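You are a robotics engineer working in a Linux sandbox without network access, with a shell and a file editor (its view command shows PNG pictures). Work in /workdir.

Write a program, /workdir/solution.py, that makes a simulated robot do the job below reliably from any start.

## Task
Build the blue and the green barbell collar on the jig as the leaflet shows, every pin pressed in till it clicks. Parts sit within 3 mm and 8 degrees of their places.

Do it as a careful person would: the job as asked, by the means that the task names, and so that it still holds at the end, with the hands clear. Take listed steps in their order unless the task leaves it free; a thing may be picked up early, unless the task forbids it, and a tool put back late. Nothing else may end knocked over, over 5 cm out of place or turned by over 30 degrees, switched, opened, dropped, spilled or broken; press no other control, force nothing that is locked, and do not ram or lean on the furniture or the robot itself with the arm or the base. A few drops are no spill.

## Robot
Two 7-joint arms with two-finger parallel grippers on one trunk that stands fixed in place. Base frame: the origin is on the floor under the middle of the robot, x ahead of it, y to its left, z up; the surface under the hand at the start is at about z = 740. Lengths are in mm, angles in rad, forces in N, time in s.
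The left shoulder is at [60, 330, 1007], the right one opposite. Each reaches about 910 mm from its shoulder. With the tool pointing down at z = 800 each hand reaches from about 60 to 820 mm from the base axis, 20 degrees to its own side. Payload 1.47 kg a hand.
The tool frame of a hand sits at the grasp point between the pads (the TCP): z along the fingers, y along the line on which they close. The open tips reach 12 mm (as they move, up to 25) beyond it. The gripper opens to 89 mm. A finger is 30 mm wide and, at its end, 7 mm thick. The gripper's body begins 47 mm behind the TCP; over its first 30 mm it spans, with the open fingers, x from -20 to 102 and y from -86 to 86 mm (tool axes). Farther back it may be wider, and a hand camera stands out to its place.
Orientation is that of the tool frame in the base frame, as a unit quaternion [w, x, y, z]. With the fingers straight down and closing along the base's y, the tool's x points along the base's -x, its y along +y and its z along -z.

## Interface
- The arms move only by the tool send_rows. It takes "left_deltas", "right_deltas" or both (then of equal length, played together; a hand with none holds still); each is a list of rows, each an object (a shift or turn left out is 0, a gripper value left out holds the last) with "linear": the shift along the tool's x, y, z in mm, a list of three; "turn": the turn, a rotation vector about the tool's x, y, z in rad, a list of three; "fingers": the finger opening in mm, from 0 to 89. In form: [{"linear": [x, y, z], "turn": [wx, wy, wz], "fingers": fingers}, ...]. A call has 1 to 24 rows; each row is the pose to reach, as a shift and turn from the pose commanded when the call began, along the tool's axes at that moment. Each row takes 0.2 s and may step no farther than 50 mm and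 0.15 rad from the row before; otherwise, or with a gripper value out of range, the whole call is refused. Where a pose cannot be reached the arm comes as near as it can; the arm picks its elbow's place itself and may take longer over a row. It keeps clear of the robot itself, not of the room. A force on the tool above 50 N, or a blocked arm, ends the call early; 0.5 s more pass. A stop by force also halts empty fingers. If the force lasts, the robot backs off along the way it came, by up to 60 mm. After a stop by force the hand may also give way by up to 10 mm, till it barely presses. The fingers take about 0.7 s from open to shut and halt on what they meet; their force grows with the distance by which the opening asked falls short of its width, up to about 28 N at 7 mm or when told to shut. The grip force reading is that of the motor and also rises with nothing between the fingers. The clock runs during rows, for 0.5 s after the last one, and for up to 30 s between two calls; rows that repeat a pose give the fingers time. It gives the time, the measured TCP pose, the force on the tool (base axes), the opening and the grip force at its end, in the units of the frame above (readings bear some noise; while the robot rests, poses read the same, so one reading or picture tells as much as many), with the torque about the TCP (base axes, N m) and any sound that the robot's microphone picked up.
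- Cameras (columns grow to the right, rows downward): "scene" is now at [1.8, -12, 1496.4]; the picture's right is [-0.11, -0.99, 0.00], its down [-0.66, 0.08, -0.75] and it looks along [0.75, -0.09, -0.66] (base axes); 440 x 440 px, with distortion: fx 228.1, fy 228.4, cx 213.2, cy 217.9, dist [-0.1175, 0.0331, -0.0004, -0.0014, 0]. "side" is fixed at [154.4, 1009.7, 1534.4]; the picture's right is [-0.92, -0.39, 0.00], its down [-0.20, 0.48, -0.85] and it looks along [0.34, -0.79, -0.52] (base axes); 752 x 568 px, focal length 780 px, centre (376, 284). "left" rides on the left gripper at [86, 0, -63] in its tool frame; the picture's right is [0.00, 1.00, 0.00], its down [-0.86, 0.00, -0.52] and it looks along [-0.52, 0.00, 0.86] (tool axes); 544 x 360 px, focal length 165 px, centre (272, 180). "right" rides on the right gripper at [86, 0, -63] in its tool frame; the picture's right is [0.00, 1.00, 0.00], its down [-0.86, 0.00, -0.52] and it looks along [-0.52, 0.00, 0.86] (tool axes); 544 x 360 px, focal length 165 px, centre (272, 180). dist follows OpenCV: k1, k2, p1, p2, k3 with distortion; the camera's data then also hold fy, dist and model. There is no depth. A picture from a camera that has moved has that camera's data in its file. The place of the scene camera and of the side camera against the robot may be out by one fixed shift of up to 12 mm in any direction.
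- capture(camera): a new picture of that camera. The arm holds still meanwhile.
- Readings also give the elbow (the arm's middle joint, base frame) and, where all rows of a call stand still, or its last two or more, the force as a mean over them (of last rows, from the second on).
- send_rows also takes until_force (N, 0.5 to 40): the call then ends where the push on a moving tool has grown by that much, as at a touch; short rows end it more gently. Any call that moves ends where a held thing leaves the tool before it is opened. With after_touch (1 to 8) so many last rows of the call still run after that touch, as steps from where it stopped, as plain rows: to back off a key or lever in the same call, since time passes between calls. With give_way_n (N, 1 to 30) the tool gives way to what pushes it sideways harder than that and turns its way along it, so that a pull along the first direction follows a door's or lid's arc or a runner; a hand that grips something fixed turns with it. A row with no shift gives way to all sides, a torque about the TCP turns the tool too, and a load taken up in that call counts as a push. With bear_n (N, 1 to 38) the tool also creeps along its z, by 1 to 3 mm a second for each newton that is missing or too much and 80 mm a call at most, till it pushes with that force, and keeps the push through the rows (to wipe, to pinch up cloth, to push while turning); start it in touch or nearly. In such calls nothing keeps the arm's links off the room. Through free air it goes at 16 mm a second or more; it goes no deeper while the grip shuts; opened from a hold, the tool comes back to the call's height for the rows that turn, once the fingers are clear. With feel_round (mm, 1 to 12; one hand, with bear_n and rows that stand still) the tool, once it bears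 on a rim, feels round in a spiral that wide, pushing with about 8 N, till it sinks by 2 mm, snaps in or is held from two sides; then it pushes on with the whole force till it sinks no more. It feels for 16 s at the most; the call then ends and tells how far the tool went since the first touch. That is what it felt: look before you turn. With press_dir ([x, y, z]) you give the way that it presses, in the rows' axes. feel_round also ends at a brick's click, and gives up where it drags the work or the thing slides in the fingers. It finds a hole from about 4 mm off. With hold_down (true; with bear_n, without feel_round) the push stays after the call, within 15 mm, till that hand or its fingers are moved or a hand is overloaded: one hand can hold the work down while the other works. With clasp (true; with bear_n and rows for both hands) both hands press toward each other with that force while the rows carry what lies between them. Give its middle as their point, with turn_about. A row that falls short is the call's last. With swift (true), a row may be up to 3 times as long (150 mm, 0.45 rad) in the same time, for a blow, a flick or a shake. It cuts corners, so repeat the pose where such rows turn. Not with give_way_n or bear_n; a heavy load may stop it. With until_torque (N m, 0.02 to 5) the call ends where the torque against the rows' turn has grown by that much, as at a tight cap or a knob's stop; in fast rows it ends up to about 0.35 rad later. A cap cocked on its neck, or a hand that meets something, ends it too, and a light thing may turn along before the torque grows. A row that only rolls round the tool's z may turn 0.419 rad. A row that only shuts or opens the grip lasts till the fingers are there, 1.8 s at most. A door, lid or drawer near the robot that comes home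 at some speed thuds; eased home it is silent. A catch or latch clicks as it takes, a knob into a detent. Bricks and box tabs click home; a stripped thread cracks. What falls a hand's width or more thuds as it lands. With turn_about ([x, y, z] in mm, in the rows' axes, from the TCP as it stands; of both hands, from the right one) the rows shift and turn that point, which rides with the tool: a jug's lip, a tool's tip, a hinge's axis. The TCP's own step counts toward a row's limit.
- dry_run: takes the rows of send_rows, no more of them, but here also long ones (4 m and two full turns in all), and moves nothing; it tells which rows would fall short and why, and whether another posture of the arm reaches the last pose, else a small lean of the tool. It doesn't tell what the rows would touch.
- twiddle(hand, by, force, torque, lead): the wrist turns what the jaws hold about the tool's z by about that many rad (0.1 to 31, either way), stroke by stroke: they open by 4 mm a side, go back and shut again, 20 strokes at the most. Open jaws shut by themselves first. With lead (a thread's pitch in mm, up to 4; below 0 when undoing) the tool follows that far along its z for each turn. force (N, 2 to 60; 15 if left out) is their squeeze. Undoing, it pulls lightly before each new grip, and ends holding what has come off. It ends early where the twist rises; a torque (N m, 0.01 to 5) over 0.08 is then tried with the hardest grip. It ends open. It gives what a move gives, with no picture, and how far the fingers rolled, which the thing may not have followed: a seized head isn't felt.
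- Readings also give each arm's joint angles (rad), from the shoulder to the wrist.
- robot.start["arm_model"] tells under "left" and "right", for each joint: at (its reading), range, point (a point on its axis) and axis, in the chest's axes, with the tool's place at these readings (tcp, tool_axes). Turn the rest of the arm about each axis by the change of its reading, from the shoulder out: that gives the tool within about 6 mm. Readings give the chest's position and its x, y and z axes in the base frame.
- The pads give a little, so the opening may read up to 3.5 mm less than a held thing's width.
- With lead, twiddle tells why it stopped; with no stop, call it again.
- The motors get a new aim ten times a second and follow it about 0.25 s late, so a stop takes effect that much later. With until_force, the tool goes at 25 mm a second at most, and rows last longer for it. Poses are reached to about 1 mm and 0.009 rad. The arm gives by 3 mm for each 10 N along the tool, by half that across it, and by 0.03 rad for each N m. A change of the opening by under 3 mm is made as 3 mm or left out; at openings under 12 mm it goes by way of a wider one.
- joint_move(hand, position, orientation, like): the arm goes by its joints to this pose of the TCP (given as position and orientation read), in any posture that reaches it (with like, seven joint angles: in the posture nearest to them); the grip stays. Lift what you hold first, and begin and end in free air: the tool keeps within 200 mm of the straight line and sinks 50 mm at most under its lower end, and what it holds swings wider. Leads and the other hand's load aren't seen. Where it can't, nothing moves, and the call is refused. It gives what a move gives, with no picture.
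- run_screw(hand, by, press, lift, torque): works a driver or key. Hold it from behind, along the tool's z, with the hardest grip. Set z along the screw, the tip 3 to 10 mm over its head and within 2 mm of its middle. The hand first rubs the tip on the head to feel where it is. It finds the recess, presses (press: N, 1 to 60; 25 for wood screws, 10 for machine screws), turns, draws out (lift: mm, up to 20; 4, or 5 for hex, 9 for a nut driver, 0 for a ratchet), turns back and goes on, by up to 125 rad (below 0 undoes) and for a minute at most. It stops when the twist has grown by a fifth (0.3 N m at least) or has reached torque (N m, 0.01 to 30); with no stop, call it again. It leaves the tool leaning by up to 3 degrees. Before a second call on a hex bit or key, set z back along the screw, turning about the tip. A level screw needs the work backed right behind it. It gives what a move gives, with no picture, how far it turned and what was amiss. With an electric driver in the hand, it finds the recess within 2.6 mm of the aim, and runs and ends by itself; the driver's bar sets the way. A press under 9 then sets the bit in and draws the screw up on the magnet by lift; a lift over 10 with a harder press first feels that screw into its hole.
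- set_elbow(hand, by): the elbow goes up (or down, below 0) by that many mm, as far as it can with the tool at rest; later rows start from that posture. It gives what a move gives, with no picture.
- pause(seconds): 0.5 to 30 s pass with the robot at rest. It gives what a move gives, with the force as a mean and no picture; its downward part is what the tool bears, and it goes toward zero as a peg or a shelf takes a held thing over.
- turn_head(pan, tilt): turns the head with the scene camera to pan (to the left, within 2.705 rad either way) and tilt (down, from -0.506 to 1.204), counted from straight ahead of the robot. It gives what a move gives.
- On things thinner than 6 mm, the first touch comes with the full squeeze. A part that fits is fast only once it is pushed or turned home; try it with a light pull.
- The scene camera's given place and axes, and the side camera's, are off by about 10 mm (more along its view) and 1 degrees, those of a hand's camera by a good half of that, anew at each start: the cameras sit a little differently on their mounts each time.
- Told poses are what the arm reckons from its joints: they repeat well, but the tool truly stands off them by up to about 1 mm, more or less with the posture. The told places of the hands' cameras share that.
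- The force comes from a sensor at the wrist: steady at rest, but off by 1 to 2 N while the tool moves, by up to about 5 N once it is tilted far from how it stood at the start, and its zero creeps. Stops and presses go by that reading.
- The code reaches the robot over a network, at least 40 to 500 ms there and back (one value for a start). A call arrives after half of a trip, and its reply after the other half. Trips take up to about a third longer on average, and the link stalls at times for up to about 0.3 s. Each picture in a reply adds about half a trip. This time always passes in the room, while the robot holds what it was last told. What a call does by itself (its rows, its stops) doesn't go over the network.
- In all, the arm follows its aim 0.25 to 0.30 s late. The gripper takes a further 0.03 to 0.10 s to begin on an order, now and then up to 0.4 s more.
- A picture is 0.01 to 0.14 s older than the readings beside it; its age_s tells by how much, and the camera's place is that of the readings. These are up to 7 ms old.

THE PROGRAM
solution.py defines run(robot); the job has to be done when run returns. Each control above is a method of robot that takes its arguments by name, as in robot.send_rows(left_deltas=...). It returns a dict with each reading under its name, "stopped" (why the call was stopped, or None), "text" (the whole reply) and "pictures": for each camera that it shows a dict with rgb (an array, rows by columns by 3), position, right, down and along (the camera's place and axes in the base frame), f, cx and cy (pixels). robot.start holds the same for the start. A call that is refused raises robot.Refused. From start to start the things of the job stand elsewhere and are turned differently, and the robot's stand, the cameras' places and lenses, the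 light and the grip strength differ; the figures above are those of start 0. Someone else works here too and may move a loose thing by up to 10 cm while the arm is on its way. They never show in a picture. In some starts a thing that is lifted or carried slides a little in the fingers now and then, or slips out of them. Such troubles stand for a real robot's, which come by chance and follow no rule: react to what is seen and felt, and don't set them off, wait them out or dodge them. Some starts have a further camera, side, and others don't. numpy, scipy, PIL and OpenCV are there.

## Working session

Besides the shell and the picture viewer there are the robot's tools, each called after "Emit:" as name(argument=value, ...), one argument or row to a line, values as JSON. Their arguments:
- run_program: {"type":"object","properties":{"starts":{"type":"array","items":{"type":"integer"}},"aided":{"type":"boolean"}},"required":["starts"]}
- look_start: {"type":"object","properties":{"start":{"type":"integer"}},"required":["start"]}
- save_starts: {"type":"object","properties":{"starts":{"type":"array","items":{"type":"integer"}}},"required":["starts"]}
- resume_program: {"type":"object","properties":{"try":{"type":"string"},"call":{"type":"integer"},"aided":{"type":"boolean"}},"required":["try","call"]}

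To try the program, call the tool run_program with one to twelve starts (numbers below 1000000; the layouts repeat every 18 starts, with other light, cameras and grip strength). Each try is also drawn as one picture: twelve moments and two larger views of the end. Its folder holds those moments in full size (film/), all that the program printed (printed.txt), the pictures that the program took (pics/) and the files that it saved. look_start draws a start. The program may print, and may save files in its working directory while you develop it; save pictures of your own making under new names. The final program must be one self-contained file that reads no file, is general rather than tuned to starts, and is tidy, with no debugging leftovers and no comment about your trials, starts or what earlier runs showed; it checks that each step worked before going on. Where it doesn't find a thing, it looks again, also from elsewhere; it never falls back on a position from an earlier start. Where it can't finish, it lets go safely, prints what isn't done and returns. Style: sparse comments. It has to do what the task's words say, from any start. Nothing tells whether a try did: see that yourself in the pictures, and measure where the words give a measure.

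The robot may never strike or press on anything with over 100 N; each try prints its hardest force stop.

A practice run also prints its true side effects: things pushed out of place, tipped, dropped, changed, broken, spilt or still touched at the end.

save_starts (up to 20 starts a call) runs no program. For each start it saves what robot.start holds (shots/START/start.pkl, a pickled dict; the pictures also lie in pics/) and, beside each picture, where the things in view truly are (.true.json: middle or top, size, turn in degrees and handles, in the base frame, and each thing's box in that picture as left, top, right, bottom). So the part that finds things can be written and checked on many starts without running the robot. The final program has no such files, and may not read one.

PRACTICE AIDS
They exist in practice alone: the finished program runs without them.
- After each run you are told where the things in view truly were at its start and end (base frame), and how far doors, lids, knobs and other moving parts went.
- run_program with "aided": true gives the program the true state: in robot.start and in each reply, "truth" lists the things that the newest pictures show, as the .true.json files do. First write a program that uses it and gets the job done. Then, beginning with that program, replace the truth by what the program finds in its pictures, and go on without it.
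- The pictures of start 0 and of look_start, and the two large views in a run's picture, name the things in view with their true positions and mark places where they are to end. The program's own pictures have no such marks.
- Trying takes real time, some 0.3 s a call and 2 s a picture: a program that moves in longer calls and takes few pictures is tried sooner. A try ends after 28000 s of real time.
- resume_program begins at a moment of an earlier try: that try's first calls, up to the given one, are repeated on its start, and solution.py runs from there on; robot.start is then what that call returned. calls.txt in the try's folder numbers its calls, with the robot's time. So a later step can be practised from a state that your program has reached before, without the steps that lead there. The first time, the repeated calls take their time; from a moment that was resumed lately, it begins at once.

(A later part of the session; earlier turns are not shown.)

```bash
cd /workdir; cat src/h_scout.py
```

```text
# ---------------------------------------------------------------- the job

# Where a camera looks (to its own side and ahead of the jig's middle), from how far, and its yaw and pitch in degrees.
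JIG_VIEWS = ((60, -70, 250, 40, 0), (70, -40, 200, 110, 20), (0, -110, 220, 180, -10), (40, -130, 200, 250, 20),
             (20, -60, 210, 320, 0), (70, -10, 170, 260, 10), (60, -100, 200, 100, -15))
TABLE_VIEWS = ((80, 60, 230, 35, 5), (290, 110, 230, 35, 0), (310, -40, 210, 60, 15), (290, -190, 210, 60, 15),
               (80, -220, 210, 60, 15))


def count_near(place, places, within=15):
    return sum(bool(norm((place - other)[:2]) < within) for other in places)


class Scout:
    """Moves the hands over the table and finds out what lies where."""

    def __init__(self, robot):
        self.link = Link(robot)
        self.arms = [Arm(self.link, side) for side in ('left', 'right')]
        self.bench, self.last, self.looks, self.tries, self.drops = None, None, [], [], []

    @staticmethod
    def outline(arm, gaps):
        """Points on the hand with these openings, and on the thing that it holds, which may slide a little."""
        points = [BODY] + [finger_points(gap)[::3] for gap in gaps]
        for tilt in (-.14, .14) if arm.load else ():
            slid = about(18 * Z, np.r_[3 * Z, tilt * Y]) @ arm.held
            points.append(moved(slid, arm.load.solid.points[::4]))
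        return np.vstack(points)

    def way_through(self, arm, poses, gaps):
        """Stances that take the hand over the table through the poses."""
        chain, relief, points = arm.stances(poses), self.bench.relief(), self.outline(arm, gaps)
        return chain[:1] + [stance for leg in zip(chain, chain[1:])
                            for stance in relief.route(arm, leg, points, self.bench.table + 36)[1:]]

    @staticmethod
    def follow(arm, way, fingers, rest):
        for leg, (start, end) in enumerate(zip(way, way[1:]), 2):
            if leg == len(way) or norm((end - start) * (1, 1, 1, 50, 50, 50)) > 1:
                arm.run([start, end], fingers if leg > 2 else None, rest * (leg == len(way)), 35 if arm.load else 45)

    def park(self, arm):
        """Takes the hand out of the way and gives the arm its usual posture."""
        if not arm.waits:
            with contextlib.suppress(Setback):
                self.follow(arm, self.way_through(arm, [arm.waiting], [arm.gap]), None, 0)
            if arm.pose[2, 3] > self.bench.table + 110:
                arm.unfold()

    def can_reach(self, arm, poses, gaps, sink=0):
        """Whether the arm can go through the poses and then that far down, if need be from its usual posture."""
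        self.park(self.arms[arm is self.arms[0]])
        for _ in range(2):
            way = self.way_through(arm, poses, gaps)
            if arm.reaches(way + [way[-1] - np.r_[sink * Z, 0 * Z]]):
                return True
            if arm.waits:
                break
            self.park(arm)
        return False

    def travel(self, arm, pose, fingers=None, rest=0, sink=0):
        """Takes the hand to the pose; where that lies among things, it feels its way down."""
        gaps = [arm.gap] + [fingers] * (fingers is not None)
        if not self.can_reach(arm, [pose], gaps, sink):
            raise OutOfReach(f'the {arm.side} arm does not reach there')
        depth = max(0, 3 - self.bench.relief().above(moved(pose, self.outline(arm, gaps[-1:]))))
        self.follow(arm, self.way_through(arm, [shift(depth * Z) @ pose], gaps), fingers, rest)
        if depth and arm.run(arm.stances([pose]), rest=rest, stride=5, until_force=5):
            raise Setback('the hand met something')

    def look_at(self, arm, target, distance, yaw, pitch):
        """A view of the target from about that side (0 degrees: from the shoulder), if the arm can take one."""
        relief, options = self.bench.relief(), []
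        for farther, tilt, swerve in lattice((0, 15, 35, 60), (0, 8, -8, 16, -16, 28, -28), (0, 25, -25, 60, -60)):
            pose = gaze(target, distance + farther, rad(bearing(target - arm.shoulder) + arm.sign * (yaw + swerve)), rad(pitch + tilt))
            options.append((farther / 25 + abs(tilt) / 8 + abs(swerve) / 25 + arm.strain(pose), pose))
        poses = (pose for cost, pose in sorted(options, key=lambda option: option[0])
                 if cost < np.inf and relief.above(moved(pose, np.vstack([BODY, finger_points(89)]))) > 16)
        for pose in itertools.islice(poses, 0, 30, 6):
            with contextlib.suppress(Setback):
                self.travel(arm, pose, 89, rest=2)
                return [arm.look()]
        return []

    def tour(self, arm, stops):
        return [view for x, y, *sight in stops for view in self.look_at(arm, self.bench.spot(-arm.sign * x, y), *sight)]

    def find_jig(self):
        """Finds the jig in the first pictures, or else in others from high above the table. Returns the first views."""
        views = [View(arm, self.link.readings['pictures'][arm.side], arm.gap) for arm in self.arms]
        for arm in self.arms[::-1]:
            arm.unfold()
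        stances = [flat(0, 0, 740 + PLATE, rad(degrees - 90)) for degrees in range(-21, 22, 3)]
        for arm, yaw in [*itertools.product(self.arms, (60, 150)), (None, None)]:
            found = [match([view], [EdgeCue()], SOLIDS['jig'], stances, np.array([600, -50]), 250, 4)[0] for view in views]
            score, pose = max(found, key=lambda guess: guess[0])
            LOG('jig', score)
            if score > .33:
                self.bench = Bench(pose)
                return views[:2]
            if arm:
                arm.move(flat(440, arm.sign * 90, 1040, rad(arm.sign * yaw)) @ DOWN, rest=2)
                views.append(arm.look())
                arm.move(arm.waiting)
        raise Deadlock('the jig is nowhere to be seen')

    def calibrate(self, arm):
        for swerve in (0, 25, -25):
            jig, rack = self.bench.jig.pose, self.bench.rack.pose
            views = self.tour(arm, [(x, y, distance, yaw + swerve, pitch) for x, y, distance, yaw, pitch in JIG_VIEWS])
            with contextlib.suppress(Setback):
                if len(views) > 3:
                    self.find_mount(arm, views)
                    return views
            arm.mount, self.bench.jig.pose, self.bench.rack.pose = CAMERA, jig, rack
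        raise Deadlock(f'the {arm.side} camera could not be calibrated')

    def find_mount(self, arm, views):
        """Finds how the camera sits on the hand, from views of the jig and a touch of its boss."""
        bench = self.bench
        jig, rack, trials = bench.jig, bench.rack, []
        for height in range(-20, 21, 5):
            arm.mount = shift(height * Z) @ CAMERA
            found = [match([view], [EdgeCue()], jig.solid, [jig.pose], jig.middle, 45, 3)[0] for view in views]
            trials.append((sum(score for score, _ in found), height, found))
        _, height, found = max(trials)
        system = np.vstack([np.c_[np.eye(2), -view.tool[:2, :2]] for view in views])
        x, y, *sideways = np.linalg.lstsq(system, np.concatenate([pose[:2, 3] for _, pose in found]))[0]
        arm.mount, step = shift((*sideways, height)) @ CAMERA, shift((x - jig.pose[0, 3], y - jig.pose[1, 3], 0))
        jig.pose, rack.pose = step @ jig.pose, step @ rack.pose
        self.fit_mount(arm, views, 5, (8, 8, 6, 4, 3, 2))
        boss = moved(jig.pose, np.array([-arm.sign * 70, 0, BOSS_TOP + fingertip(0) + 8]))
        pose = flat(*boss, rad(bearing(boss - arm.shoulder) + 180)) @ DOWN
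        self.travel(arm, pose, 0)
        arm.settle(pose, .6)
        left = arm.feel(-16 * Z, 4, 2)
        LOG('touch', arm.side, left, jig.pose[:3, 3], arm.pose[:3, 3])
        error = arm.pose[2, 3] - fingertip(0) - BOSS_TOP - jig.pose[2, 3]
        arm.move(shift(20 * Z) @ arm.pose)
        jig.pose, rack.pose = shift(error * Z) @ jig.pose, shift(error * Z) @ rack.pose
        self.fit_mount(arm, views, 1e-3, (4, 3, 2, 2))

    def fit_mount(self, arm, views, height_spread, reaches):
        jig, rack = self.bench.jig, self.bench.rack
        mount, jig_pose, rack_pose = arm.mount, jig.pose, rack.pose

        def put(numbers):
            arm.mount = mount @ about(0 * X, numbers[:6])
            jig.pose = jig_pose @ flat(*numbers[6:10])
            rack.pose = rack_pose @ flat(*numbers[10:12], numbers[8], numbers[12])
        spread = [8, 8, 8, .02, .02, .02, 10, 10, height_spread, .05, 10, 10, .05]
        share, _ = adjust(put, spread, list(itertools.product(views, (jig, rack))), [jig, rack], reaches)
        LOG('mount', arm.side, share, arm.mount[:3, 3] - CAMERA[:3, 3], jig.pose[:3, 3])
        if share < .5:
            raise Setback('the views do not fit the jig')

    def prepare(self):
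        """Finds the jig, calibrates both cameras on it and surveys the table."""
        views = self.find_jig()
        bench, places = self.bench, []
        for arm in self.arms:
            views += self.calibrate(arm) + self.tour(arm, TABLE_VIEWS)
            places.append(bench.jig.pose[:3, 3])
        self.arms[0].offset = places[1] - places[0]
        bench.find_leaflet(views[:2] + [bench.best_views(views[2:], bench.spot(x, 130), 60, 1)[0] for x in (-110, 110)])
        bench.loose += [Thing('pad', 'black', bench.rack.pose @ shift(((k - 2.5) * PITCH, -.6, 0))) for k in range(6)]
        bench.discover(views)
        views += [view for arm in self.arms[::-1] for view in self.tour(arm, [(75, 75, 150, 180, 0)])]
        bench.hints['steel'] = [spot for clearness, spot in bench.glints(views)[:10] if clearness > .45]

    # ------------------------------------------------------------ finding a part

    def nearest_arm(self, point):
        return min(self.arms, key=lambda arm: norm(point - arm.shoulder) + 60 * arm.waits)

    def close_up(self, spot, task, doubt):
        """Looks closely at a place where one of the task's parts may lie, and notes what is there.

        What is unclear or lies aside gets a look of its own. The greater the doubt, the less clear a part need be."""
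        bench, arm, hints = self.bench, self.nearest_arm(spot), self.bench.hints[task.colour]
        hints[:] = [hint for hint in hints if norm((hint - spot)[:2]) >= 30]
        swerve = 115 * count_near(spot, self.looks)
        self.looks.append(spot)
        if task.kind == 'pin':
            views = [view for yaw in (60, 170) for view in self.look_at(arm, spot, 100, yaw + swerve, 0)]
            bench.loose = [thing for thing in bench.loose if thing.kind != 'pin' or norm(thing.middle - spot) > 40]
            for count in range(3 * bool(views)):
                worth, pin = bench.identify_pin(views, spot, count == 0 and (doubt > .06 or count_near(spot, self.drops, 250)))
                if worth < .93 - doubt:
                    if worth > .72 and count == 0 and count_near(pin.middle, self.looks) < 2:
                        hints.append(pin.middle)
                    break
                bench.loose.append(pin)
                if norm((pin.middle - spot)[:2]) > 18:
                    hints.insert(0, pin.middle)
            return
        views = [view for yaw in (50, 170, 290) for view in self.look_at(arm, spot, 120, yaw + swerve / 2, -12)]
        for middle in bench.clumps(views, task.colour, spot, 120, 3):
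            worth, thing = bench.identify_fallen(views, middle, task.kind, task.colour) if norm((middle - spot)[:2]) < 30 else (.3, None)
            if thing and worth > .5 - doubt:
                bench.loose.append(thing)
                hints.clear()
                return
            if worth > .25 and count_near(middle, self.looks) < 1 + bool(thing):
                hints.append(middle)

    def search(self, task, round_):
        """Looks for the task's part: first near where one was last, then all over the table, then from other sides."""
        bench, nearby, self.looks = self.bench, round_ == 0 and self.last is not None, []
        if nearby:
            arm = self.nearest_arm(self.last)
            views = [view for yaw in (50, 180, 300) for view in self.look_at(arm, np.r_[self.last[:2], bench.table], 230, yaw, 0)]
        else:
            stops = [(x, y, distance, yaw + 120 * (round_ > 1), pitch) for x, y, distance, yaw, pitch in TABLE_VIEWS + JIG_VIEWS[1:4]]
            views = [view for arm in sorted(self.arms, key=lambda arm: arm.waits) for view in self.tour(arm, stops)]
        if task.kind != 'pin':
            if round_ > 1:
                bench.loose = [thing for thing in bench.loose if thing.colour != task.colour]
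            bench.hints[task.colour] = bench.clumps(views, task.colour, self.last if nearby else bench.spot(0, 0), 440 - 200 * nearby, 4 if task.kind == 'pad' else 5)
            return
        raised = [glint for glint in bench.glints(views, True) if round_ > 1 or count_near(glint[1], self.drops, 250)]
        glints = bench.glints(views)[:8] + raised[:5]
        LOG('glints', [(round(float(c), 2), spot.round()) for c, spot in glints])
        known = bench.hints['steel'] * nearby
        bench.hints['steel'] = [spot for clearness, spot in sorted(glints, key=lambda glint: -glint[0])
                                if clearness > .55 - .1 * round_ and not count_near(spot, known, 25)] + known

    def nearest_part(self, task, wanted, doubt=0):
        """The nearest of the task's parts in a wanted place, if the hints lead to one."""
        for _ in range(20):
            things = [thing for thing in self.bench.loose if (thing.kind, thing.colour) == (task.kind, task.colour) and wanted(thing.middle)]
            thing = min(things, key=lambda thing: norm(thing.middle - task.goals[0][:3, 3]), default=None)
            hints = [hint for hint in self.bench.hints[task.colour] if wanted(hint)]
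            if thing and task.kind == 'pin':
                hints = [hint for hint in hints if norm(hint - thing.middle) < 1]
            if not hints:
                break
            self.close_up(hints[0], task, doubt)
        return thing

    def find(self, task):
        """One of the task's parts. Where it has been tried for in vain, it is tried again only after a search."""
        for round_ in range(4):
            if round_:
                self.search(task, round_ - 1)
            if thing := self.nearest_part(task, lambda place: count_near(place, self.tries, 8) < 3 + 3 * round_, .04 * round_):
                return thing
        raise Deadlock('no part for it is in sight and in reach')
```

```bash
cd /workdir; cat src/f_bench.py
```

```text
# ---------------------------------------------------------------- what is on the table

JAWS = tuple(SLOTS)
KINDS = {'blue': JAWS, 'green': JAWS, 'red': ('lever',)}
RESTS = {kind: SOLIDS[kind].rests() for kind in JAWS + ('lever', 'pad')}
RESTS['pad'] = RESTS['pad'][:3] + [shift(10 * Z) @ turn(np.pi / 2 * Y)]
RESTS['pin'] = [shift(5.97 * Z) @ turn(rad(-84) * Y)]
ON_LEVEL, FREE = (20, 20, 1e-3, 1e-5, 1e-5, .5), (10, 10, 10, .3, .3, .3)


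class Bench:
    """The table with the jig, the rack, the leaflet, the loose parts and the fitted ones."""
    SIDES, FRONT, BACK = 430, -275, 305
    LEAN = turn(rad(60) * X)

    def __init__(self, jig_pose):
        self.jig = Thing('jig', 'grey', jig_pose)
        self.rack = Thing('rack', 'wood', jig_pose @ shift((0, -188, -PLATE)))
        self.leaflet, self.floor, self.loose, self.fitted = None, None, [], []
        self.hints = defaultdict(list)  # for each colour, places where a part may lie

    @property
    def table(self):
        return self.jig.pose[2, 3] - PLATE

    @property
    def things(self):
        return [thing for thing in (self.jig, self.rack, self.leaflet) if thing] + self.loose + self.fitted

    def spot(self, x, y):
        """A point on the table, given in the jig's axes."""
        return moved(self.jig.pose, np.array([x, y, -PLATE]))

    def inset(self, points):
        """How far the points are from the table's edges."""
        x, y, _ = np.moveaxis(moved(inv(self.jig.pose), points), -1, 0)
        return np.minimum(self.SIDES - abs(x), np.minimum(y - self.FRONT, self.BACK - y))

    def gets_built_in(self, point):
        """Whether the point lies on the jig or behind it."""
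        x, y, z = moved(inv(self.jig.pose), point)
        return abs(x) < 170 and (y > 50 or y > -85 and z > -2)

    def ground(self):
        """Heights to keep above: the table, whatever stands beside it, and the wall behind."""
        key = self.leaflet is None, round(self.table, 1)
        if self.floor is None or self.floor[0] != key:
            x, y = (start + np.arange(count, dtype=np.float32) for start, count in zip(Relief.CORNER, Relief.SIZE))
            aside, away = (a * x[:, None] + b * y + c for a, b, _, c in inv(self.jig.pose)[:2])
            beside = abs(aside) > self.SIDES + 30
            slope = ((away - 62) * 1.75).clip(0, 280) * (beside | (abs(aside) < 300) & key[0])
            heights = np.maximum.reduce([slope, 70 * beside, 700 * (away > self.BACK + 15)])
            self.floor = key, np.float32(self.table + heights)
        return self.floor[1]

    def relief(self, *left_out):
        return Relief(self.ground(), [thing for thing in self.things if thing not in left_out])

    def find_leaflet(self, views):
        row = Thing('leaflet row', 'motley', None)
        stances = [self.jig.pose @ flat(0, 0, -PLATE, rad(degrees)) @ self.LEAN for degrees in range(-8, 9, 2)]
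        _, row.pose = max((match(views, [EdgeCue()], row.solid, stances, self.spot(*place), 24, 3)[0]
                           for place in lattice(range(-120, 121, 40), (105, 145, 185))), key=lambda found: found[0])
        share, count = fit_pose(row, views, [self.jig], (6, 4, 3, 2), ON_LEVEL)
        LOG('leaflet', share, count, (inv(self.jig.pose) @ row.pose)[:3, 3], bearing((inv(self.jig.pose) @ row.pose)[:3, 0]))
        if share > .4:
            self.leaflet = Thing('leaflet', 'motley', row.pose)

    def patches(self, view, colour):
        """Places on the table where the view shows that colour and no known thing accounts for it, with their areas."""
        known = [thing for thing in self.things if thing.colour == colour or thing.kind == 'leaflet']
        mask = np.uint8(view.material(colour) > .5) & ~view.cover(known, 4) & ~view.gripper_mask()
        _, _, stats, centres = cv2.connectedComponentsWithStats(cv2.morphologyEx(mask, cv2.MORPH_OPEN, round_kernel(1)))
        for pixels, centre in zip(stats[1:, 4], centres[1:]):
            spot = view.ray_to(centre, self.table + 15)
            distance = norm(spot - view.camera[:3, 3])
            if self.inset(spot) > -12 and distance < 480 and pixels * (distance / view.focal) ** 2 > 200:
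                yield pixels, spot

    def best_views(self, views, spot, radius, count=3):
        """The views that show most of the surroundings of the spot, from nearest."""
        ring = spot + radius * RING
        worth = [view.sees(ring, view.cover([self.leaflet] if self.leaflet else [], 0)) ** 2 / norm(spot - view.camera[:3, 3]) for view in views]
        return [views[k] for k in np.argsort(worth)[::-1][:count] if worth[k] > .3 * max(worth)]

    def agreement(self, thing, view):
        """How well the thing's outline fits the patches of its colour, and in how many pixels it shows."""
        like, free = view.material(thing.colour), ~view.taken([other for other in self.things if other is not thing])
        core, blurred, wider = (view.cover([thing], margin) > 0 for margin in (0, 2, 6))
        inside, around = like[core & free], like[wider & ~blurred & free]
        return inside.sum() / max(len(inside), 30) - around.sum() / max(len(around), 30), len(inside)

    def worth(self, thing, views):
        """How well the thing's edges and its colour fit the views, each of which may be out by a millimetre or two."""
        scores = []
        for view in views:
            seen = Thing(thing.kind, thing.colour, thing.pose)
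            share, _ = fit_pose(seen, [view], self.things, (3, 2), (1, 1, 1, 1e-5, 1e-5, 1e-5))
            if thing.kind == 'pad':  # what is around it may be just as dark
                dark = view.sample(seen, self.things, 'black')
                scores.append((1.25 * support(seen, [view], self.things)[0] * (dark.sum() / (len(dark) + 1)) ** 2, len(dark)))
            else:
                agreement, area = self.agreement(seen, view)
                scores.append((share * agreement, area))
        worths, areas = np.array(scores).T
        lifted = Thing(thing.kind, thing.colour, shift(2 * Z) @ thing.pose)
        sunk = lifted.overlap(self.things) + np.mean(moved(lifted.pose, thing.solid.skin)[:, 2] < self.table)
        return np.average(worths, weights=areas + 1) - 2 * max(0, sunk - .03)

    def best_fit(self, views, colour, poses, spot, leeway, count, spread):
        """Tries parts in these (kind, pose)s at any yaw near the spot, and fits the likeliest. Returns worth and part."""
        cues, relief, guesses, fits = [OutlineCue(colour, views, self.things)], self.relief(), [], []
        if colour == 'black':
            cues.append(DetailCue(views, self.things, [self.jig, self.rack]))
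        for kind, pose in poses:
            stances = [turn(rad(degrees) * Z) @ pose for degrees in range(0, 360, 12)]
            found = match(views, cues, SOLIDS[kind], stances, spot, leeway)
            unlike = next(guess for guess in found if norm(turn_of(inv(guess[1]) @ found[0][1])) > .7)
            for score, place in (found[0], unlike):
                afloat = abs(relief.above(moved(place, SOLIDS[kind].skin), 0))
                guesses.append((score - .01 * np.clip(afloat - 4, 0, 10), Thing(kind, colour, place)))
        for _, thing in sorted(guesses, key=lambda guess: -guess[0])[:count]:
            fit_pose(thing, views, self.things, (6, 5, 4, 3, 2, 2), spread)
            fits.append((self.worth(thing, views), thing))
        return max(fits, key=lambda fit: fit[0])

    def identify(self, views, spot, colour):
        """The part of that colour that stands upright on the table at the spot, if one fits there."""
        poses = [(kind, shift(self.table * Z)) for kind in KINDS[colour]]
        worth, thing = self.best_fit(self.best_views(views, spot, 35), colour, poses, spot, 36, 4, ON_LEVEL)
        LOG('   worth', worth)
        return thing if worth > .45 else None

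    def clumps(self, views, colour, centre, half, cell):
        """The middles of what the views agree to be of that colour and is not yet known, the largest first."""
        steps, relief = np.arange(-half, half + 1, cell), self.relief()
        cells = np.r_[centre[:2], self.table] + lattice(steps, steps, np.arange(2, 76, cell))
        cells = cells[(cells[:, 2] > relief.fine[relief.cells(cells)]) & (self.inset(cells) > 0)]
        likes, known = [], [thing for thing in self.things if thing.colour in (colour, 'motley')]
        for view in views:
            pixels, like = view.project(cells), view.material(colour) * ~view.taken(known)
            if colour == 'black':
                like = like * view.stands_out(self.jig)
            beyond = np.c_[cast(view.camera[:3, 3], cells, self.table * Z, 1), cells[:, 2]]
            likes.append(view.shows(pixels) * (self.inset(beyond) > 0) * like[indices(pixels.clip(0, view.size - 1))])
        likely = np.sum(likes, 0) > 1.3
        cells, votes = cells[likely], np.zeros(likely.sum())
        for view, like in zip(views, likes):
            seen = view.in_sight(cells, self.things, 2)
            votes[seen] += (4 * like[likely][seen] - 3) / norm(cells[seen] - view.camera[:3, 3], axis=1) ** 2
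        cells, middles = cells[votes > 0], []
        mass = cell ** 3 * np.exp((relief.fine[relief.cells(cells)] - cells[:, 2]) / 25)
        while mass.sum() > 600 and len(middles) < (8 if colour == 'black' else 3):
            density = cv2.GaussianBlur(scatter((cells - centre)[:, :2] / cell, mass, len(steps) // 2 + 2), (0, 0), 12 / cell)
            peak = centre[:2] + cell * (np.array(np.unravel_index(density.argmax(), density.shape)) - len(density) // 2)
            near = mass * (norm(cells[:, :2] - peak, axis=1) < (28 if colour == 'black' else 55))
            if near.sum() < 600:
                break
            middles.append(near @ cells / near.sum())
            LOG('   clump', middles[-1], near.sum())
            mass = mass - near
        return middles

    def identify_fallen(self, views, middle, kind, colour):
        """The part that has about this middle in these close views, flat on any of its sides or leaning on something."""
        solid = SOLIDS[kind]
        resting = [(kind, shift(level * Z) @ rest) for level in self.relief().levels(middle, 15) for rest in RESTS[kind]]
        best = self.best_fit(views, colour, resting, middle, 24, 8, ON_LEVEL)
        LOG('   resting', best[0], best[1].middle, best[1].pose[2, :3], SHOW(views[0], [best[1]], 'rest'))
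        for count in (0, 90):
            if best[0] < .8 - .12 * bool(count):
                leaning = [(kind, shift(middle - 3 * Z) @ turn(swing(down, -Z)) @ shift(-solid.middle)) for down in directions(count)]
                worth, thing = self.best_fit(views, colour, leaning or resting, middle, 20, 12, FREE)
                LOG('   leaning', worth, thing.middle, thing.pose[2, :3], SHOW(views[0], [thing], 'lean'))
                best = max(best, (worth - .06, thing), key=lambda fit: fit[0])
        return best

    def discover(self, views):
        """Adds the coloured parts that the views show and that are not yet known."""
        for colour in KINDS:
            tried = []
            while True:
                patches = [patch for view in views for patch in self.patches(view, colour)
                           if all(norm(patch[1] - spot) > 25 for spot in tried)]
                if not patches:
                    break
                tried.append(max(patches, key=lambda patch: patch[0])[1])
                thing = self.identify(views, tried[-1], colour)
                LOG('patch', colour, tried[-1], thing and (thing.kind, thing.pose[2, 2].round(1)))
                if thing:
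                    self.loose.append(thing)

    def glints(self, views, raised=False):
        """Places where the views agree on something small and colourless that is not yet known, the clearest first.

        They lie on the table, or else raised on the jig and the rack."""
        bases, cells, total, places = [self.jig, self.rack] * raised, square(self.spot(0, 0), 450, 2), 0, []
        relief = Relief(np.full(Relief.SIZE, self.table, np.float32), bases)
        cells[..., 2] = relief.fine[relief.cells(cells)] + 4
        for view in views:
            free = 1 - view.clutter(self.things, bases, 3)
            layers, known = view.resample(np.dstack([view.material('steel') * free, free]), cells)
            total = total + layers * (known * (200 / norm(cells - view.camera[:3, 3], axis=2)) ** 3)[..., None]
        within = cells[..., 2] > self.table + 8 if raised else self.inset(cells) > 4
        peaks = cv2.GaussianBlur(np.float32(total[..., 0] / (total[..., 1] + .08) * within), (0, 0), 3.5)
        while peaks.max() > .3:
            places.append((peaks.max(), cells[np.unravel_index(peaks.argmax(), peaks.shape)]))
            peaks[norm(cells - places[-1][1], axis=2) < 28] = 0
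        return places

    def fit_pin(self, views, spot, lies, bases, spread):
        """Tries a pin near the spot at these heights and slopes, at any yaw. Returns worth and pin."""
        solid, relief, guesses = SOLIDS['pin'], self.relief(), [(0, None)]
        stances = [flat(0, 0, level, rad(degrees)) @ turn(slope * Y) @ RESTS['pin'][0]
                   for level, slope in lies for degrees in range(0, 360, 8)]
        found = match(views, [DetailCue(views, self.things, bases)], solid, stances, spot, 34, 1)
        found = [guess for guess in found if not bases or abs(relief.above(moved(guess[1], solid.hull), 0)) < 3]
        reverse = [guess for guess in found if guess[1][:3, 2] @ found[0][1][:3, 2] < -.8]
        for score, pose in found[:2] + reverse[:1]:
            pin = Thing('pin', 'steel', pose)
            fit_pose(pin, views, self.things, (3, 2, 2), spread)
            share, count = support(pin, views, self.things)
            flaws = 2 * pin.overlap(self.things) + max(0, .8 - grain(pin, views)) * (.3 + .7 * bool(bases))
            guesses.append((3 * score + share * min(1, count / (80 * len(views))) - flaws, pin))
        worth, pin = max(guesses, key=lambda guess: guess[0])
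        if pin: LOG('pin', spot, [round(guess[0], 2) for guess in guesses[1:]], pin.middle, SHOW(views[0], [pin], 'pin'), len(lies))
        return worth - .1 * bool(bases), pin

    def identify_pin(self, views, spot, thorough):
        """The likeliest pin near the spot in these close views, and its worth: on the table, on something or leaning."""
        relief, bases = self.relief(), [self.jig, self.rack]
        heights = relief.fine[relief.cells(square(spot, 24, 3))].clip(max=self.table + 45)
        levels, areas = np.unique(heights.round(), return_counts=True)
        best = self.fit_pin(views, spot, [(self.table, 0)], [], (2, 2, 1e-3, 1e-5, 1e-5, .1))
        for lies, spread in (([(level, 0) for level in levels[(areas > 30) & (levels > self.table + 5)]], (2, 2, .5, .01, .01, .1)),
                             (lattice(np.arange(levels[0] + 2, levels[-1], 6), (-.6, -.3, .3, .6)), (2, 2, 2, .1, .1, .1))):
            if thorough and best[0] < 1 and len(lies):
                best = max(best, self.fit_pin(views, spot, lies, bases, spread), key=lambda fit: fit[0])
        return best

    def refresh(self, view):
        """Forgets the coloured parts that have left their places in the view, and adds those that have turned up."""
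        for thing in [thing for thing in self.loose if thing.colour in KINDS]:
            hidden = view.cover([other for other in self.things[1:] if other is not thing and other.middle[2] > thing.middle[2] - 8], 0)
            if norm(thing.middle - view.camera[:3, 3]) < 300 and view.sees(moved(thing.pose, thing.solid.skin[::9]), hidden) > .6:
                if self.agreement(thing, view)[0] < .3:
                    LOG('gone', thing.kind, thing.middle, self.agreement(thing, view), SHOW(view, [thing], 'gone'))
                    self.loose.remove(thing)
        self.discover([view])

    def anchor(self, view, load):
        """Corrects the view's place by what it shows of the jig and of the parts on it."""
        def put(slip):
            view.slip = slip.copy()
        near = [thing for thing in self.fitted if thing.kind in JAWS and norm(thing.middle - view.camera[:3, 3]) < 220]
        return adjust(put, (1.5, 1.5, 1), [(view, thing) for thing in [self.jig] + near], self.things + load, (4, 3, 2, 2))
```

```bash
cd /workdir; cat src/g_plan.py
```

```text
# ---------------------------------------------------------------- grips and plans

Grip = namedtuple('Grip', 'tool width cost')
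Plan = namedtuple('Plan', 'cost arm grip opening goal final taking', defaults=[None])
Sweep = namedtuple('Sweep', 'cost arm tool way')
CROWDING = {-1: np.inf, 0: 7, 1: 3.5, 2: 1.7, 3: .7, 4.5: .2, 6: 0}


def pinches(corner, along, width, lean, cost):
    """The two grips that close across a level direction, leaning towards it, with the fingers' lowest corner there."""
    way = np.sin(lean) * along - np.cos(lean) * Z
    place = corner + 16 * (np.cos(lean) * along + np.sin(lean) * Z) - fingertip(width) * way
    for closing in (np.cross(Z, along), np.cross(along, Z)):
        yield Grip(frame(np.c_[np.cross(closing, way), closing, way], place), width, cost)


def spread_below(depth, lean):
    """From where to where, seen from their lowest corner, leaning fingers touch a wall that they overlap by depth."""
    return 1 - depth * np.tan(lean), min(31 * np.cos(lean), depth / (np.tan(lean) + 1e-6))


def jaw_grips(kind):
    for aside, (low, lean), way in itertools.product(
            (0, 7, -7, 14, -14, 21, -21), ((23.5, 0), (23.5, 8), (23.5, 15), (23.5, 21), (14, 15), (14, 28), (14, 38)), (1, -1)):
        first, last = spread_below(TOP - low, rad(lean))
        inner = np.sqrt(BORE ** 2 - ((last - first) / 2) ** 2)
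        out = np.r_[polar(1, SLOTS[kind] + aside), 0]
        along = way * np.cross(Z, out)
        if lean or way > 0:
            yield from pinches(out * (inner + RIM) / 2 - along * (first + last) / 2 + low * Z, along, RIM - inner, rad(lean),
                               lean / 12 + (aside / 10) ** 2 + (low < 20))


def lever_grips():
    for lean, way in itertools.product((0, 8, 15, 22, 30, 38), (1, -1)):
        if lean == 0 and way < 0:
            continue
        low = 8.5 - lean / 7
        first, last = spread_below(HALF - low, rad(lean))
        out = np.r_[unit(HANDLE[3] - HANDLE[2]), 0]
        for beyond in (1, 3, 5):
            corner = np.r_[HANDLE[2], low] + out * (beyond - first if way > 0 else beyond + last)
            yield from pinches(corner, way * out, 9.1, rad(lean), lean / 10 + beyond / 4)
        for degrees in range(-45, 61, 15):
            out = np.r_[polar(1, degrees), 0]
            yield from pinches(np.r_[EYE, low] + out * (-4 - first if way > 0 else last - 4), way * out, 17, rad(lean), 3 + lean / 10)


def face_grips(points, height):
    """Grips on the upper and the lower face around these points, for a part that has fallen over."""
    for point, degrees, aside, closing in itertools.product(points, range(0, 360, 20), (0, 8, -8), (Z, -Z)):
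        way = np.r_[polar(1, degrees), 0]
        along = np.cross(closing, way)
        place = np.r_[point, height / 2] + (6 - fingertip(height)) * way + aside * along
        yield Grip(frame(np.c_[along, closing, way], place), height, 1 + abs(aside) / 6)


def pad_grips():
    """Grips on the faces of a standing pad, and on the edges of a lying one's plate or dovetail."""
    for lean, way in ((0, 1), (10, 1), (10, -1), (18, 1), (18, -1)):
        yield from pinches(np.array([-way * 15 * np.cos(rad(lean)), 1, 29 - lean / 5]), way * X, 8, rad(lean), lean / 8)
    for side, width in ((1, 12), (-1, 20)):
        lying = frame(np.array([X, -side * Z, side * Y]), (4 - side) * Z)
        for lean, z in ((0, 35), (0, 46), (24, 37), (30, 37), (50, 33), (56, 32)):
            for grip in pinches(np.array([0, -side * z, 3.8]), side * Y, width, rad(lean), 1 + (lean < 20)):
                yield grip._replace(tool=inv(lying) @ grip.tool)


def both_ends(grips, height):
    mirror = frame(np.diag([1, 1, -1]), height * Z)
    return [each for grip in grips for each in (grip, grip._replace(tool=mirror @ grip.tool @ np.diag([1, -1, 1, 1])))]


def pin_grips():
    """Grips on a lying pin. Those on its head that lean towards its tip can stand it upright."""
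    lying, grips = RESTS['pin'][0], []
    head = moved(lying, HEAD / 2 * Z)
    for lean, way in [(lean, 1) for lean in (0, 10, 20, 24, 28, 32, 42, 47, 52)] + [(lean, -1) for lean in (0, 10, 20, 30, 40)]:
        inset = (head[2] - .4) * np.tan(rad(45 - lean))
        for farther in (0, 11, -5) if lean == 0 else (0,):
            corner = np.array([head[0] - way * (inset + farther), 0, .4])
            grips += pinches(corner, way * X, 11.8, rad(lean), min(abs(lean - 24), abs(lean - 47) + 8, 16) / 8 + (farther < 0))
    for lean, way, x in ((0, 1, 4), (0, 1, 12), (0, 1, 19), (20, 1, 10), (35, 1, 16), (35, -1, 20)):
        grips += pinches(np.array([x, 0, .4]), way * X, 5.7, rad(lean), 2 + x / 12)
    return [grip._replace(tool=inv(lying) @ grip.tool) for grip in grips]


@functools.cache
def grips_on(kind):
    """The grips whose fingers meet nothing of the part before they are shut on it. Hiding it behind them costs."""
    solid = SOLIDS[kind]
    if kind in JAWS:
        grips = both_ends(jaw_grips(kind), TOP) + [*face_grips(polar(34, SLOTS[kind] + np.r_[-45:46:15]), TOP)]
    elif kind == 'lever':
        grips = both_ends(lever_grips(), HALF) + [*face_grips([EYE, (0, -49), POST - (0, 7), *HANDLE], HALF)]
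    else:
        grips = both_ends(pad_grips(), PAD_HEIGHT) if kind == 'pad' else pin_grips()
    return [grip._replace(cost=grip.cost + max(0, -moved(inv(grip.tool), solid.middle)[0] - 15) / 12) for grip in grips
            if moved(inv(grip.tool), solid.hull)[:, 2].min() > -28
            and not any(solid.holds(moved(grip.tool, finger_points(grip.width + more))).any() for more in (2.5, 8))]


def turns_needed(kind, down):
    """How many quarter turns a part needs to be upright, with gravity in this direction of its frame."""
    upright = 1 if kind == 'pin' else abs(down[2]) if kind == 'pad' else -down[2]
    return int(upright < .45) + int(upright < -.45)


def centred(solid, pose):
    return shift(moved(pose, solid.middle) * (-1, -1, 0)) @ pose


def way_out(grip):
    """The direction, in the part's frame, in which the opened fingers come off it."""
    back = -grip.tool[:3, 2]
    return np.sign(back[2]) * Z if abs(back[2]) > .45 else back


def apart(giving, taking):
    """How far two hands keep apart as one comes to its grip on a part and the other leaves its own."""
    points = moved(taking.tool, np.vstack([finger_points(taking.width + 14)[::5], BODY[::2]]))
    for way in (0 * X, 20 * way_out(taking), 45 * way_out(taking), -20 * way_out(giving)):
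        yield hand_distance(moved(inv(giving.tool), points + way), giving.width + 10).min()


class Task:
    """One part to fit. It hovers over one of its alike goals and comes in from aside.

    A pin or a pad is let go 'proud' mm above its goal in the part of the 'base' task, and then pressed home."""

    def __init__(self, name, kind, colour, goals, hover, aside=0 * X, proud=0, base=None):
        self.name, self.kind, self.colour, self.goals = name, kind, colour, goals
        self.hover, self.aside, self.proud, self.base = hover, aside, proud, base
        self.thing, self.done, self.steps = None, False, 0

    def is_met_by(self, thing, slack=0):
        """Whether the jaw or the lever sits in its place. A lever may be a little open, but its eye has to be true."""
        if self.kind != 'lever':
            return thing.offset(self.goals[0]) < 3.5 + slack
        eye = np.r_[EYE, HALF]
        return thing.offset(self.goals[0]) < 7 + slack and norm(moved(thing.pose, eye) - moved(self.goals[0], eye)) < 2.3 + slack

    def true_to_base(self, goal):
        """The goal, shifted as far as its base stands off."""
        if self.base is None:
            return goal
        return frame(goal[:3, :3], moved(self.base.thing.pose @ inv(self.base.goals[0]), goal[:3, 3]))


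def list_tasks(jig):
    """The leaflet's steps, each for the blue collar on the left boss and the green one on the right."""
    collars = {'blue': jig.pose @ shift(-70 * X), 'green': jig.pose @ shift(70 * X)}
    parts, pins, pads = {}, [], []
    for kind, level, hover, aside in (('hinge jaw', 0, 30, (0, 0)), ('catch jaw', 0, 47, (-1, -1.7)),
                                      ('lever jaw', 0, 47, (1, -1.7)), ('lever', 19.3, 28, (0, -1.5))):
        for colour, pose in collars.items():
            parts[colour, kind] = Task(f'{kind} of the {colour} collar', kind, 'red' if kind == 'lever' else colour,
                                       [pose @ shift(level * Z)], hover, pose[:3, :2] @ aside)
    for colour, pose in collars.items():
        for kind, hole, level in (('lever', EYE, 38.8), ('catch jaw', KNUCKLES[0], TOP), ('lever jaw', KNUCKLES[1], TOP)):
            goals = [pose @ flat(*hole, level, rad(degrees)) for degrees in range(0, 360, 10)]
            pins.append(Task(f'pin of the {colour} {kind}', 'pin', 'steel', goals, 39, proud=14, base=parts[colour, kind]))
        for kind, degrees in SLOTS.items():
            goal = pose @ turn(rad(degrees - 90) * Z) @ shift(28.8 * Y)
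            goals = [goal, goal @ shift(PAD_HEIGHT * Z) @ DOWN]
            pads.append(Task(f'pad of the {colour} {kind}', 'pad', 'black', goals, 46, -.7 * goal[:3, 1], 20, parts[colour, kind]))
    return list(parts.values()) + pins + pads


def effort(arm, tool, lift=45):
    """How hard it is for the arm to reach the pose from above."""
    if tool[2, 2] > -.4:
        return np.inf
    return max(arm.strain(tool), arm.strain(shift(lift * Z) @ tool)) + max(0, -arm.sign * tool[1, 3] - 180) / 50


def shunned(arm, tool, failures):
    """A cost for coming near the poses in which that arm has failed."""
    return sum(8 * np.exp(-(norm((tool - pose)[:3] * (30, 30, 30, 1)) / 18) ** 2) for who, pose in failures if who is arm)


class Planner:
    """Chooses the arm and the grip that take a thing to its goal, if need be by way of a free place on the table."""

    def __init__(self, bench, arms, task, thing, failures):
        self.bench, self.arms, self.task, self.thing, self.failures = bench, arms, task, thing, failures
        pins = [other for other in bench.loose if other.kind == 'pin' and other is not thing]
        self.around, self.without = bench.relief(), bench.relief(thing)
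        self.firm, self.bare = bench.relief(*pins), bench.relief(thing, *pins)
        self.choices = [(arm, grip, self.fittings(arm, grip)) for grip in grips_on(thing.kind) for arm in arms]
        self.picks = [(*self.pick_cost(arm, grip), arm, grip, fittings) for arm, grip, fittings in self.choices]

    def put_cost(self, arm, grip, pose):
        tool = pose @ grip.tool
        cost = effort(arm, tool)
        return cost if cost == np.inf else cost + CROWDING[self.without.room(tool, grip.width + 6)] / 2

    def pick_cost(self, arm, grip):
        """The cost of taking the thing so, and the opening for it. Pins nearby may be nudged."""
        tool = self.thing.pose @ grip.tool
        cost = effort(arm, tool) + grip.cost + 5 * abs(tool[2, 1])
        if cost == np.inf:
            return cost, 0
        return min((cost + abs(grip.width + 16 - opening) / 8
                    + min(CROWDING[self.around.room(tool, opening)], CROWDING[self.firm.room(tool, opening)] + 4), opening)
                   for opening in grip.width + np.array([16, 12, 8] + [26, 38] * int(abs(tool[2, 1]) > .15)))

    def fittings(self, arm, grip, spare=0):
        """The goals that the grip can take the thing to, but for the spare height, with their costs."""
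        costs = [self.put_cost(arm, grip, shift((self.task.proud + spare) * Z) @ goal) for goal in self.task.goals]
        return [(cost, goal, True) for cost, goal in zip(costs, self.task.goals) if cost < np.inf]

    def free_places(self):
        """Frames on the table with room all round, from which the upright thing can go on to its goal, with their costs."""
        bench, solid, spots, chosen, places = self.bench, self.thing.solid, [], [], []
        room = cv2.distanceTransform(np.uint8(self.without.fine < bench.table + 1), cv2.DIST_L2, 5)
        for x, y in lattice(range(-340, 341, 20), range(-200, 101, 20)):
            spot = bench.spot(x, y)
            free = min(room[self.without.cells(spot)], bench.inset(spot) - 5, *[norm(spot - hint) - 25 for hint in bench.hints['steel']])
            if free > solid.radius + 12:
                cost = max(0, solid.radius + 50 - free) / 10 + norm(spot - self.thing.middle) / 200 + abs(spot[0] - 520) / 150
                spots.append((cost, x > 0, spot))
        onward = sorted(((grip.cost + min(cost for cost, _, _ in fittings), arm, grip) for arm, grip, fittings in self.choices
                         if fittings), key=lambda option: option[0])[:16]
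        upright = centred(solid, RESTS[self.thing.kind][0])
        for cost, side, spot in sorted(spots, key=lambda option: option[0]):
            if all(norm(spot - other) > 70 for _, other in chosen) and sum(side == other for other, _ in chosen) < 3:
                chosen.append((side, spot))
                for degrees in range(0, 360, 30):
                    place = flat(*spot, rad(degrees))
                    more = min([extra + self.put_cost(arm, grip, place @ upright) for extra, arm, grip in onward] + [12])
                    places.append((4 + cost + more, place))
        return places

    def stagings(self, arm, grip, spare=0):
        """Poses on the table in which the grip can leave the thing, with their costs."""
        kind, solid, down = self.thing.kind, self.thing.solid, grip.tool[:3, 2]
        rests = [(16 * turns_needed(kind, -pose[2, :3]), pose) for pose in RESTS[kind] if (pose @ grip.tool)[2, 2] < -.45]
        askew = 50, shift((solid.hull @ down).max() * Z) @ turn(swing(down, -Z))
        more, pose = min(rests + [askew], key=lambda rest: rest[0])
        poses = [(cost, place @ centred(solid, pose)) for cost, place in self.free_places]
        return [(cost + more + self.put_cost(arm, grip, shift(spare * Z) @ pose), pose, False) for cost, pose in poses]

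    def meeting_places(self):
        """Points in the air that both hands reach, if possible over the bare table, with their costs."""
        places = []
        for spot in lattice((400, 460, 520), range(-240, 241, 40), [self.bench.table + 105]):
            clear = self.without.above(spot + 45 * RING)
            places.append((norm(spot[:2] - (460, 0)) / 150 + 2 * (clear < 100), spot + max(0, 80 - clear) * Z))
        return sorted(places, key=lambda place: place[0])[:12:3]

    def takings(self, arm, grip):
        """Grips by which the other hand could take the thing from this one and hold it more upright, the best first."""
        kind, down, options = self.thing.kind, grip.tool[:3, 2], []
        for other, taking, fittings in self.choices:
            turns = turns_needed(kind, taking.tool[:3, 2])
            if other is not arm and turns < turns_needed(kind, down) and abs(taking.tool[:3, 2] @ down) < .55:
                if all(gap > 3 for gap in apart(grip, taking)):
                    onward = min([cost for cost, _, _ in fittings] + [8 + 12 * turns]) + shunned(other, taking.tool, self.failures)
                    options.append((taking.cost + onward + max(0, 9 - min(apart(grip, taking))) / 2, other, taking))
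        return sorted(options, key=lambda option: option[0])

    def handovers(self, arm, grip):
        """Poses in the air in which the other hand can take the thing over, with their costs and its grips."""
        options = []
        for cost, other, taking in self.takings(arm, grip)[:10]:
            up, across = -unit(taking.tool[:3, 2] + grip.tool[:3, 2]), arm.sign * unit(taking.tool[:3, 2] - grip.tool[:3, 2])
            between = frame(np.array([np.cross(across, up), across, up]), 0) @ shift(-self.thing.solid.middle)
            for (more, spot), yaw in itertools.product(self.meeting_places, (0, .5, -.5)):
                pose = flat(*spot, yaw) @ between
                tools = pose @ grip.tool, pose @ taking.tool
                if all(self.without.above(moved(tool, BODY)) > 25 for tool in tools):
                    strain = effort(arm, tools[0], 0) + effort(other, tools[1], 0)
                    options.append((4 + cost + more + 2 * abs(yaw) + strain, pose, False, taking))
        return options

    def plans(self, cost, opening, arm, grip, deliveries):
        return [Plan(cost + more + shunned(arm, pose @ grip.tool, self.failures), arm, grip, opening, pose, *rest)
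                for more, pose, *rest in deliveries if cost + more < np.inf]

    def plan(self, misses):
        """The best way to take the thing from where it lies, after so many misses at its goal."""
        picks = [(cost + shunned(arm, self.thing.pose @ grip.tool, self.failures), opening, arm, grip, fittings)
                 for cost, opening, arm, grip, fittings in self.picks if cost < np.inf]
        plans = [plan for cost, *way in picks for plan in self.plans(cost + 2.5 * misses, *way)]
        if all(plan.cost > 7 for plan in plans):
            picks.sort(key=lambda pick: pick[0] + 6 * turns_needed(self.thing.kind, pick[3].tool[:3, 2]))
            plans += [plan for *way, _ in picks[:8] for plan in self.plans(*way, self.stagings(*way[2:]))]
        if all(plan.cost > 12 for plan in plans):
            passes = filter(None, (self.plans(*way, self.handovers(*way[2:])) for *way, _ in picks[:150]))
            plans += itertools.chain(*itertools.islice(passes, 10))
        return min(plans, key=lambda plan: plan.cost, default=None)

    def deliver(self, arm, misses, alone=False):
        """The best place for the thing as it now sits in the fingers, after so many misses at its goal."""
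        grip = Grip(inv(arm.held), arm.width, 0)
        plans = self.plans(2.5 * misses, 0, arm, grip, self.fittings(arm, grip, 3))
        if all(plan.cost > 5 for plan in plans):
            plans += self.plans(0, 0, arm, grip, self.stagings(arm, grip, 10) + ([] if alone else self.handovers(arm, grip)))
        return min(plans, key=lambda plan: plan.cost, default=None)

    def remoteness(self):
        """For each cell of the relief, how far it is from a place where the thing could be gripped with ease.

        It counts as farther next to a wall, where the fingers cannot get behind the thing."""
        bench, cells = self.bench, lattice(*map(range, Relief.CORNER, Relief.CORNER + Relief.SIZE, (5, 5)), [0])
        room = cv2.distanceTransform(np.uint8(self.bare.fine < bench.table + 1), cv2.DIST_L2, 5)
        reach = np.min([abs(norm((cells - arm.shoulder)[:, :2], axis=1) - 470) for arm in self.arms], 0)
        easy = ((reach < 160) & (bench.inset(cells) > 60)).reshape(Relief.SIZE // 5).repeat(5, 0).repeat(5, 1)
        far = cv2.distanceTransform(np.uint8(~easy | (room < self.thing.solid.radius + 22)), cv2.DIST_L2, 5)
        return far + 3 * (24 - room).clip(0)

    def pushes(self):
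        """Straight ways for the shut fingertips that take the thing nearer to such a place: cost, start and shift."""
        thing, cells, body = self.thing, self.bare.cells, moved(self.thing.pose, self.thing.solid.hull)
        centre = moved(thing.pose, HEAD / 2 * Z) if thing.kind == 'pin' else thing.middle
        centre[2] = max(self.bench.table, body[:, 2].min())
        room = cv2.distanceTransform(np.uint8(self.bare.fine < centre[2] + 2), cv2.DIST_L2, 5)
        lengths, tips, pushes = np.arange(0, 340, 4), lattice(np.linspace(-15, 15, 9), (-7, 0, 7), [0]), []
        for degrees, edgewise, aside in lattice(range(0, 360, 15), (0, 1), range(-14, 15, 2)):
            axes = (self.bench.jig.pose @ turn(rad(degrees) * Z))[:3, :3]
            way, half, lead = axes[:, 1], 15 - 8 * edgewise, 16 + 8 * edgewise
            rear = body[(body @ way).argmin()] - centre
            start = frame(axes, centre + aside * axes[:, 0] + way * (rear @ way - lead)) @ turn(edgewise * np.pi / 2 * Z)
            margin = np.minimum.accumulate(room[cells(moved(start, tips) + way * lengths[:, None, None])].min(1))
            trail = centre + way * (lengths[:, None] - 9).clip(0)
            remote, inset = self.remoteness[cells(trail)], self.bench.inset(trail)
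            astray = np.maximum(abs(np.array([0, rear @ axes[:, 0]]) - aside) - half + 6, 0)
            costs = (lengths * (1 + astray.sum() / 6 + edgewise) / 130 + 6 / (margin + .1) + remote / 20 + 3 * (remote > 0)
                     + (90 - inset).clip(0) / 30 + abs(aside) / 14 + 2 * edgewise + 8 * (remote > max(0, remote[0] - 12)))
            costs[(margin < 2.5) | (np.minimum.accumulate(room[cells(trail)]) < 2) | (lengths < 36) | (abs(aside) >= half)
                  | (inset < min(50, inset[0] - 3))] = np.inf
            for limit in {costs.argmin() + 1, costs.argmin() // 2 + 1}:
                pushes.append((costs[:limit].min(), start, way * lengths[costs[:limit].argmin()]))
        return [push for push in sorted(pushes, key=lambda push: push[0])[:80] if push[0] < np.inf]

    def sweep(self):
        """The best push for a thing that lies in a tight or a far place."""
        sweeps, leans = [], np.vstack([0 * X, rad(12) * RING[1:], rad(24) * RING[1:]])
        for (cost, start, way), lean, yaw in itertools.product(self.pushes, leans, (0, np.pi)):
            tip = about(start[:3, 3], np.r_[0 * X, lean]) @ start @ turn(yaw * Z) @ DOWN
            lift = 1 + 15 * abs(tip[2, 0]) + 7 * abs(tip[2, 1])
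            tool = shift(lift * Z) @ tip @ shift(-fingertip(0) * Z)
            for arm in self.arms if lift < 7 else ():
                strain = max(effort(arm, tool), effort(arm, shift(way) @ tool))
                sweeps.append(Sweep(7 + cost + lift / 2 + strain + shunned(arm, tool, self.failures), arm, tool, way))
        best = Sweep(np.inf, None, None, None)
        for sweep in sorted(sweeps, key=lambda sweep: sweep.cost):
            if sweep.cost >= best.cost:
                break
            room = self.firm.room(sweep.tool, 0)
            for share in np.linspace(1, 0, int(norm(sweep.way) / 25) + 1, endpoint=False):
                room = room if room < 0 else min(room, self.bare.room(shift(share * sweep.way) @ sweep.tool, 0))
            best = min(best, sweep._replace(cost=sweep.cost + CROWDING[room] / 2), key=lambda sweep: sweep.cost)
        return best if best.arm else None
```

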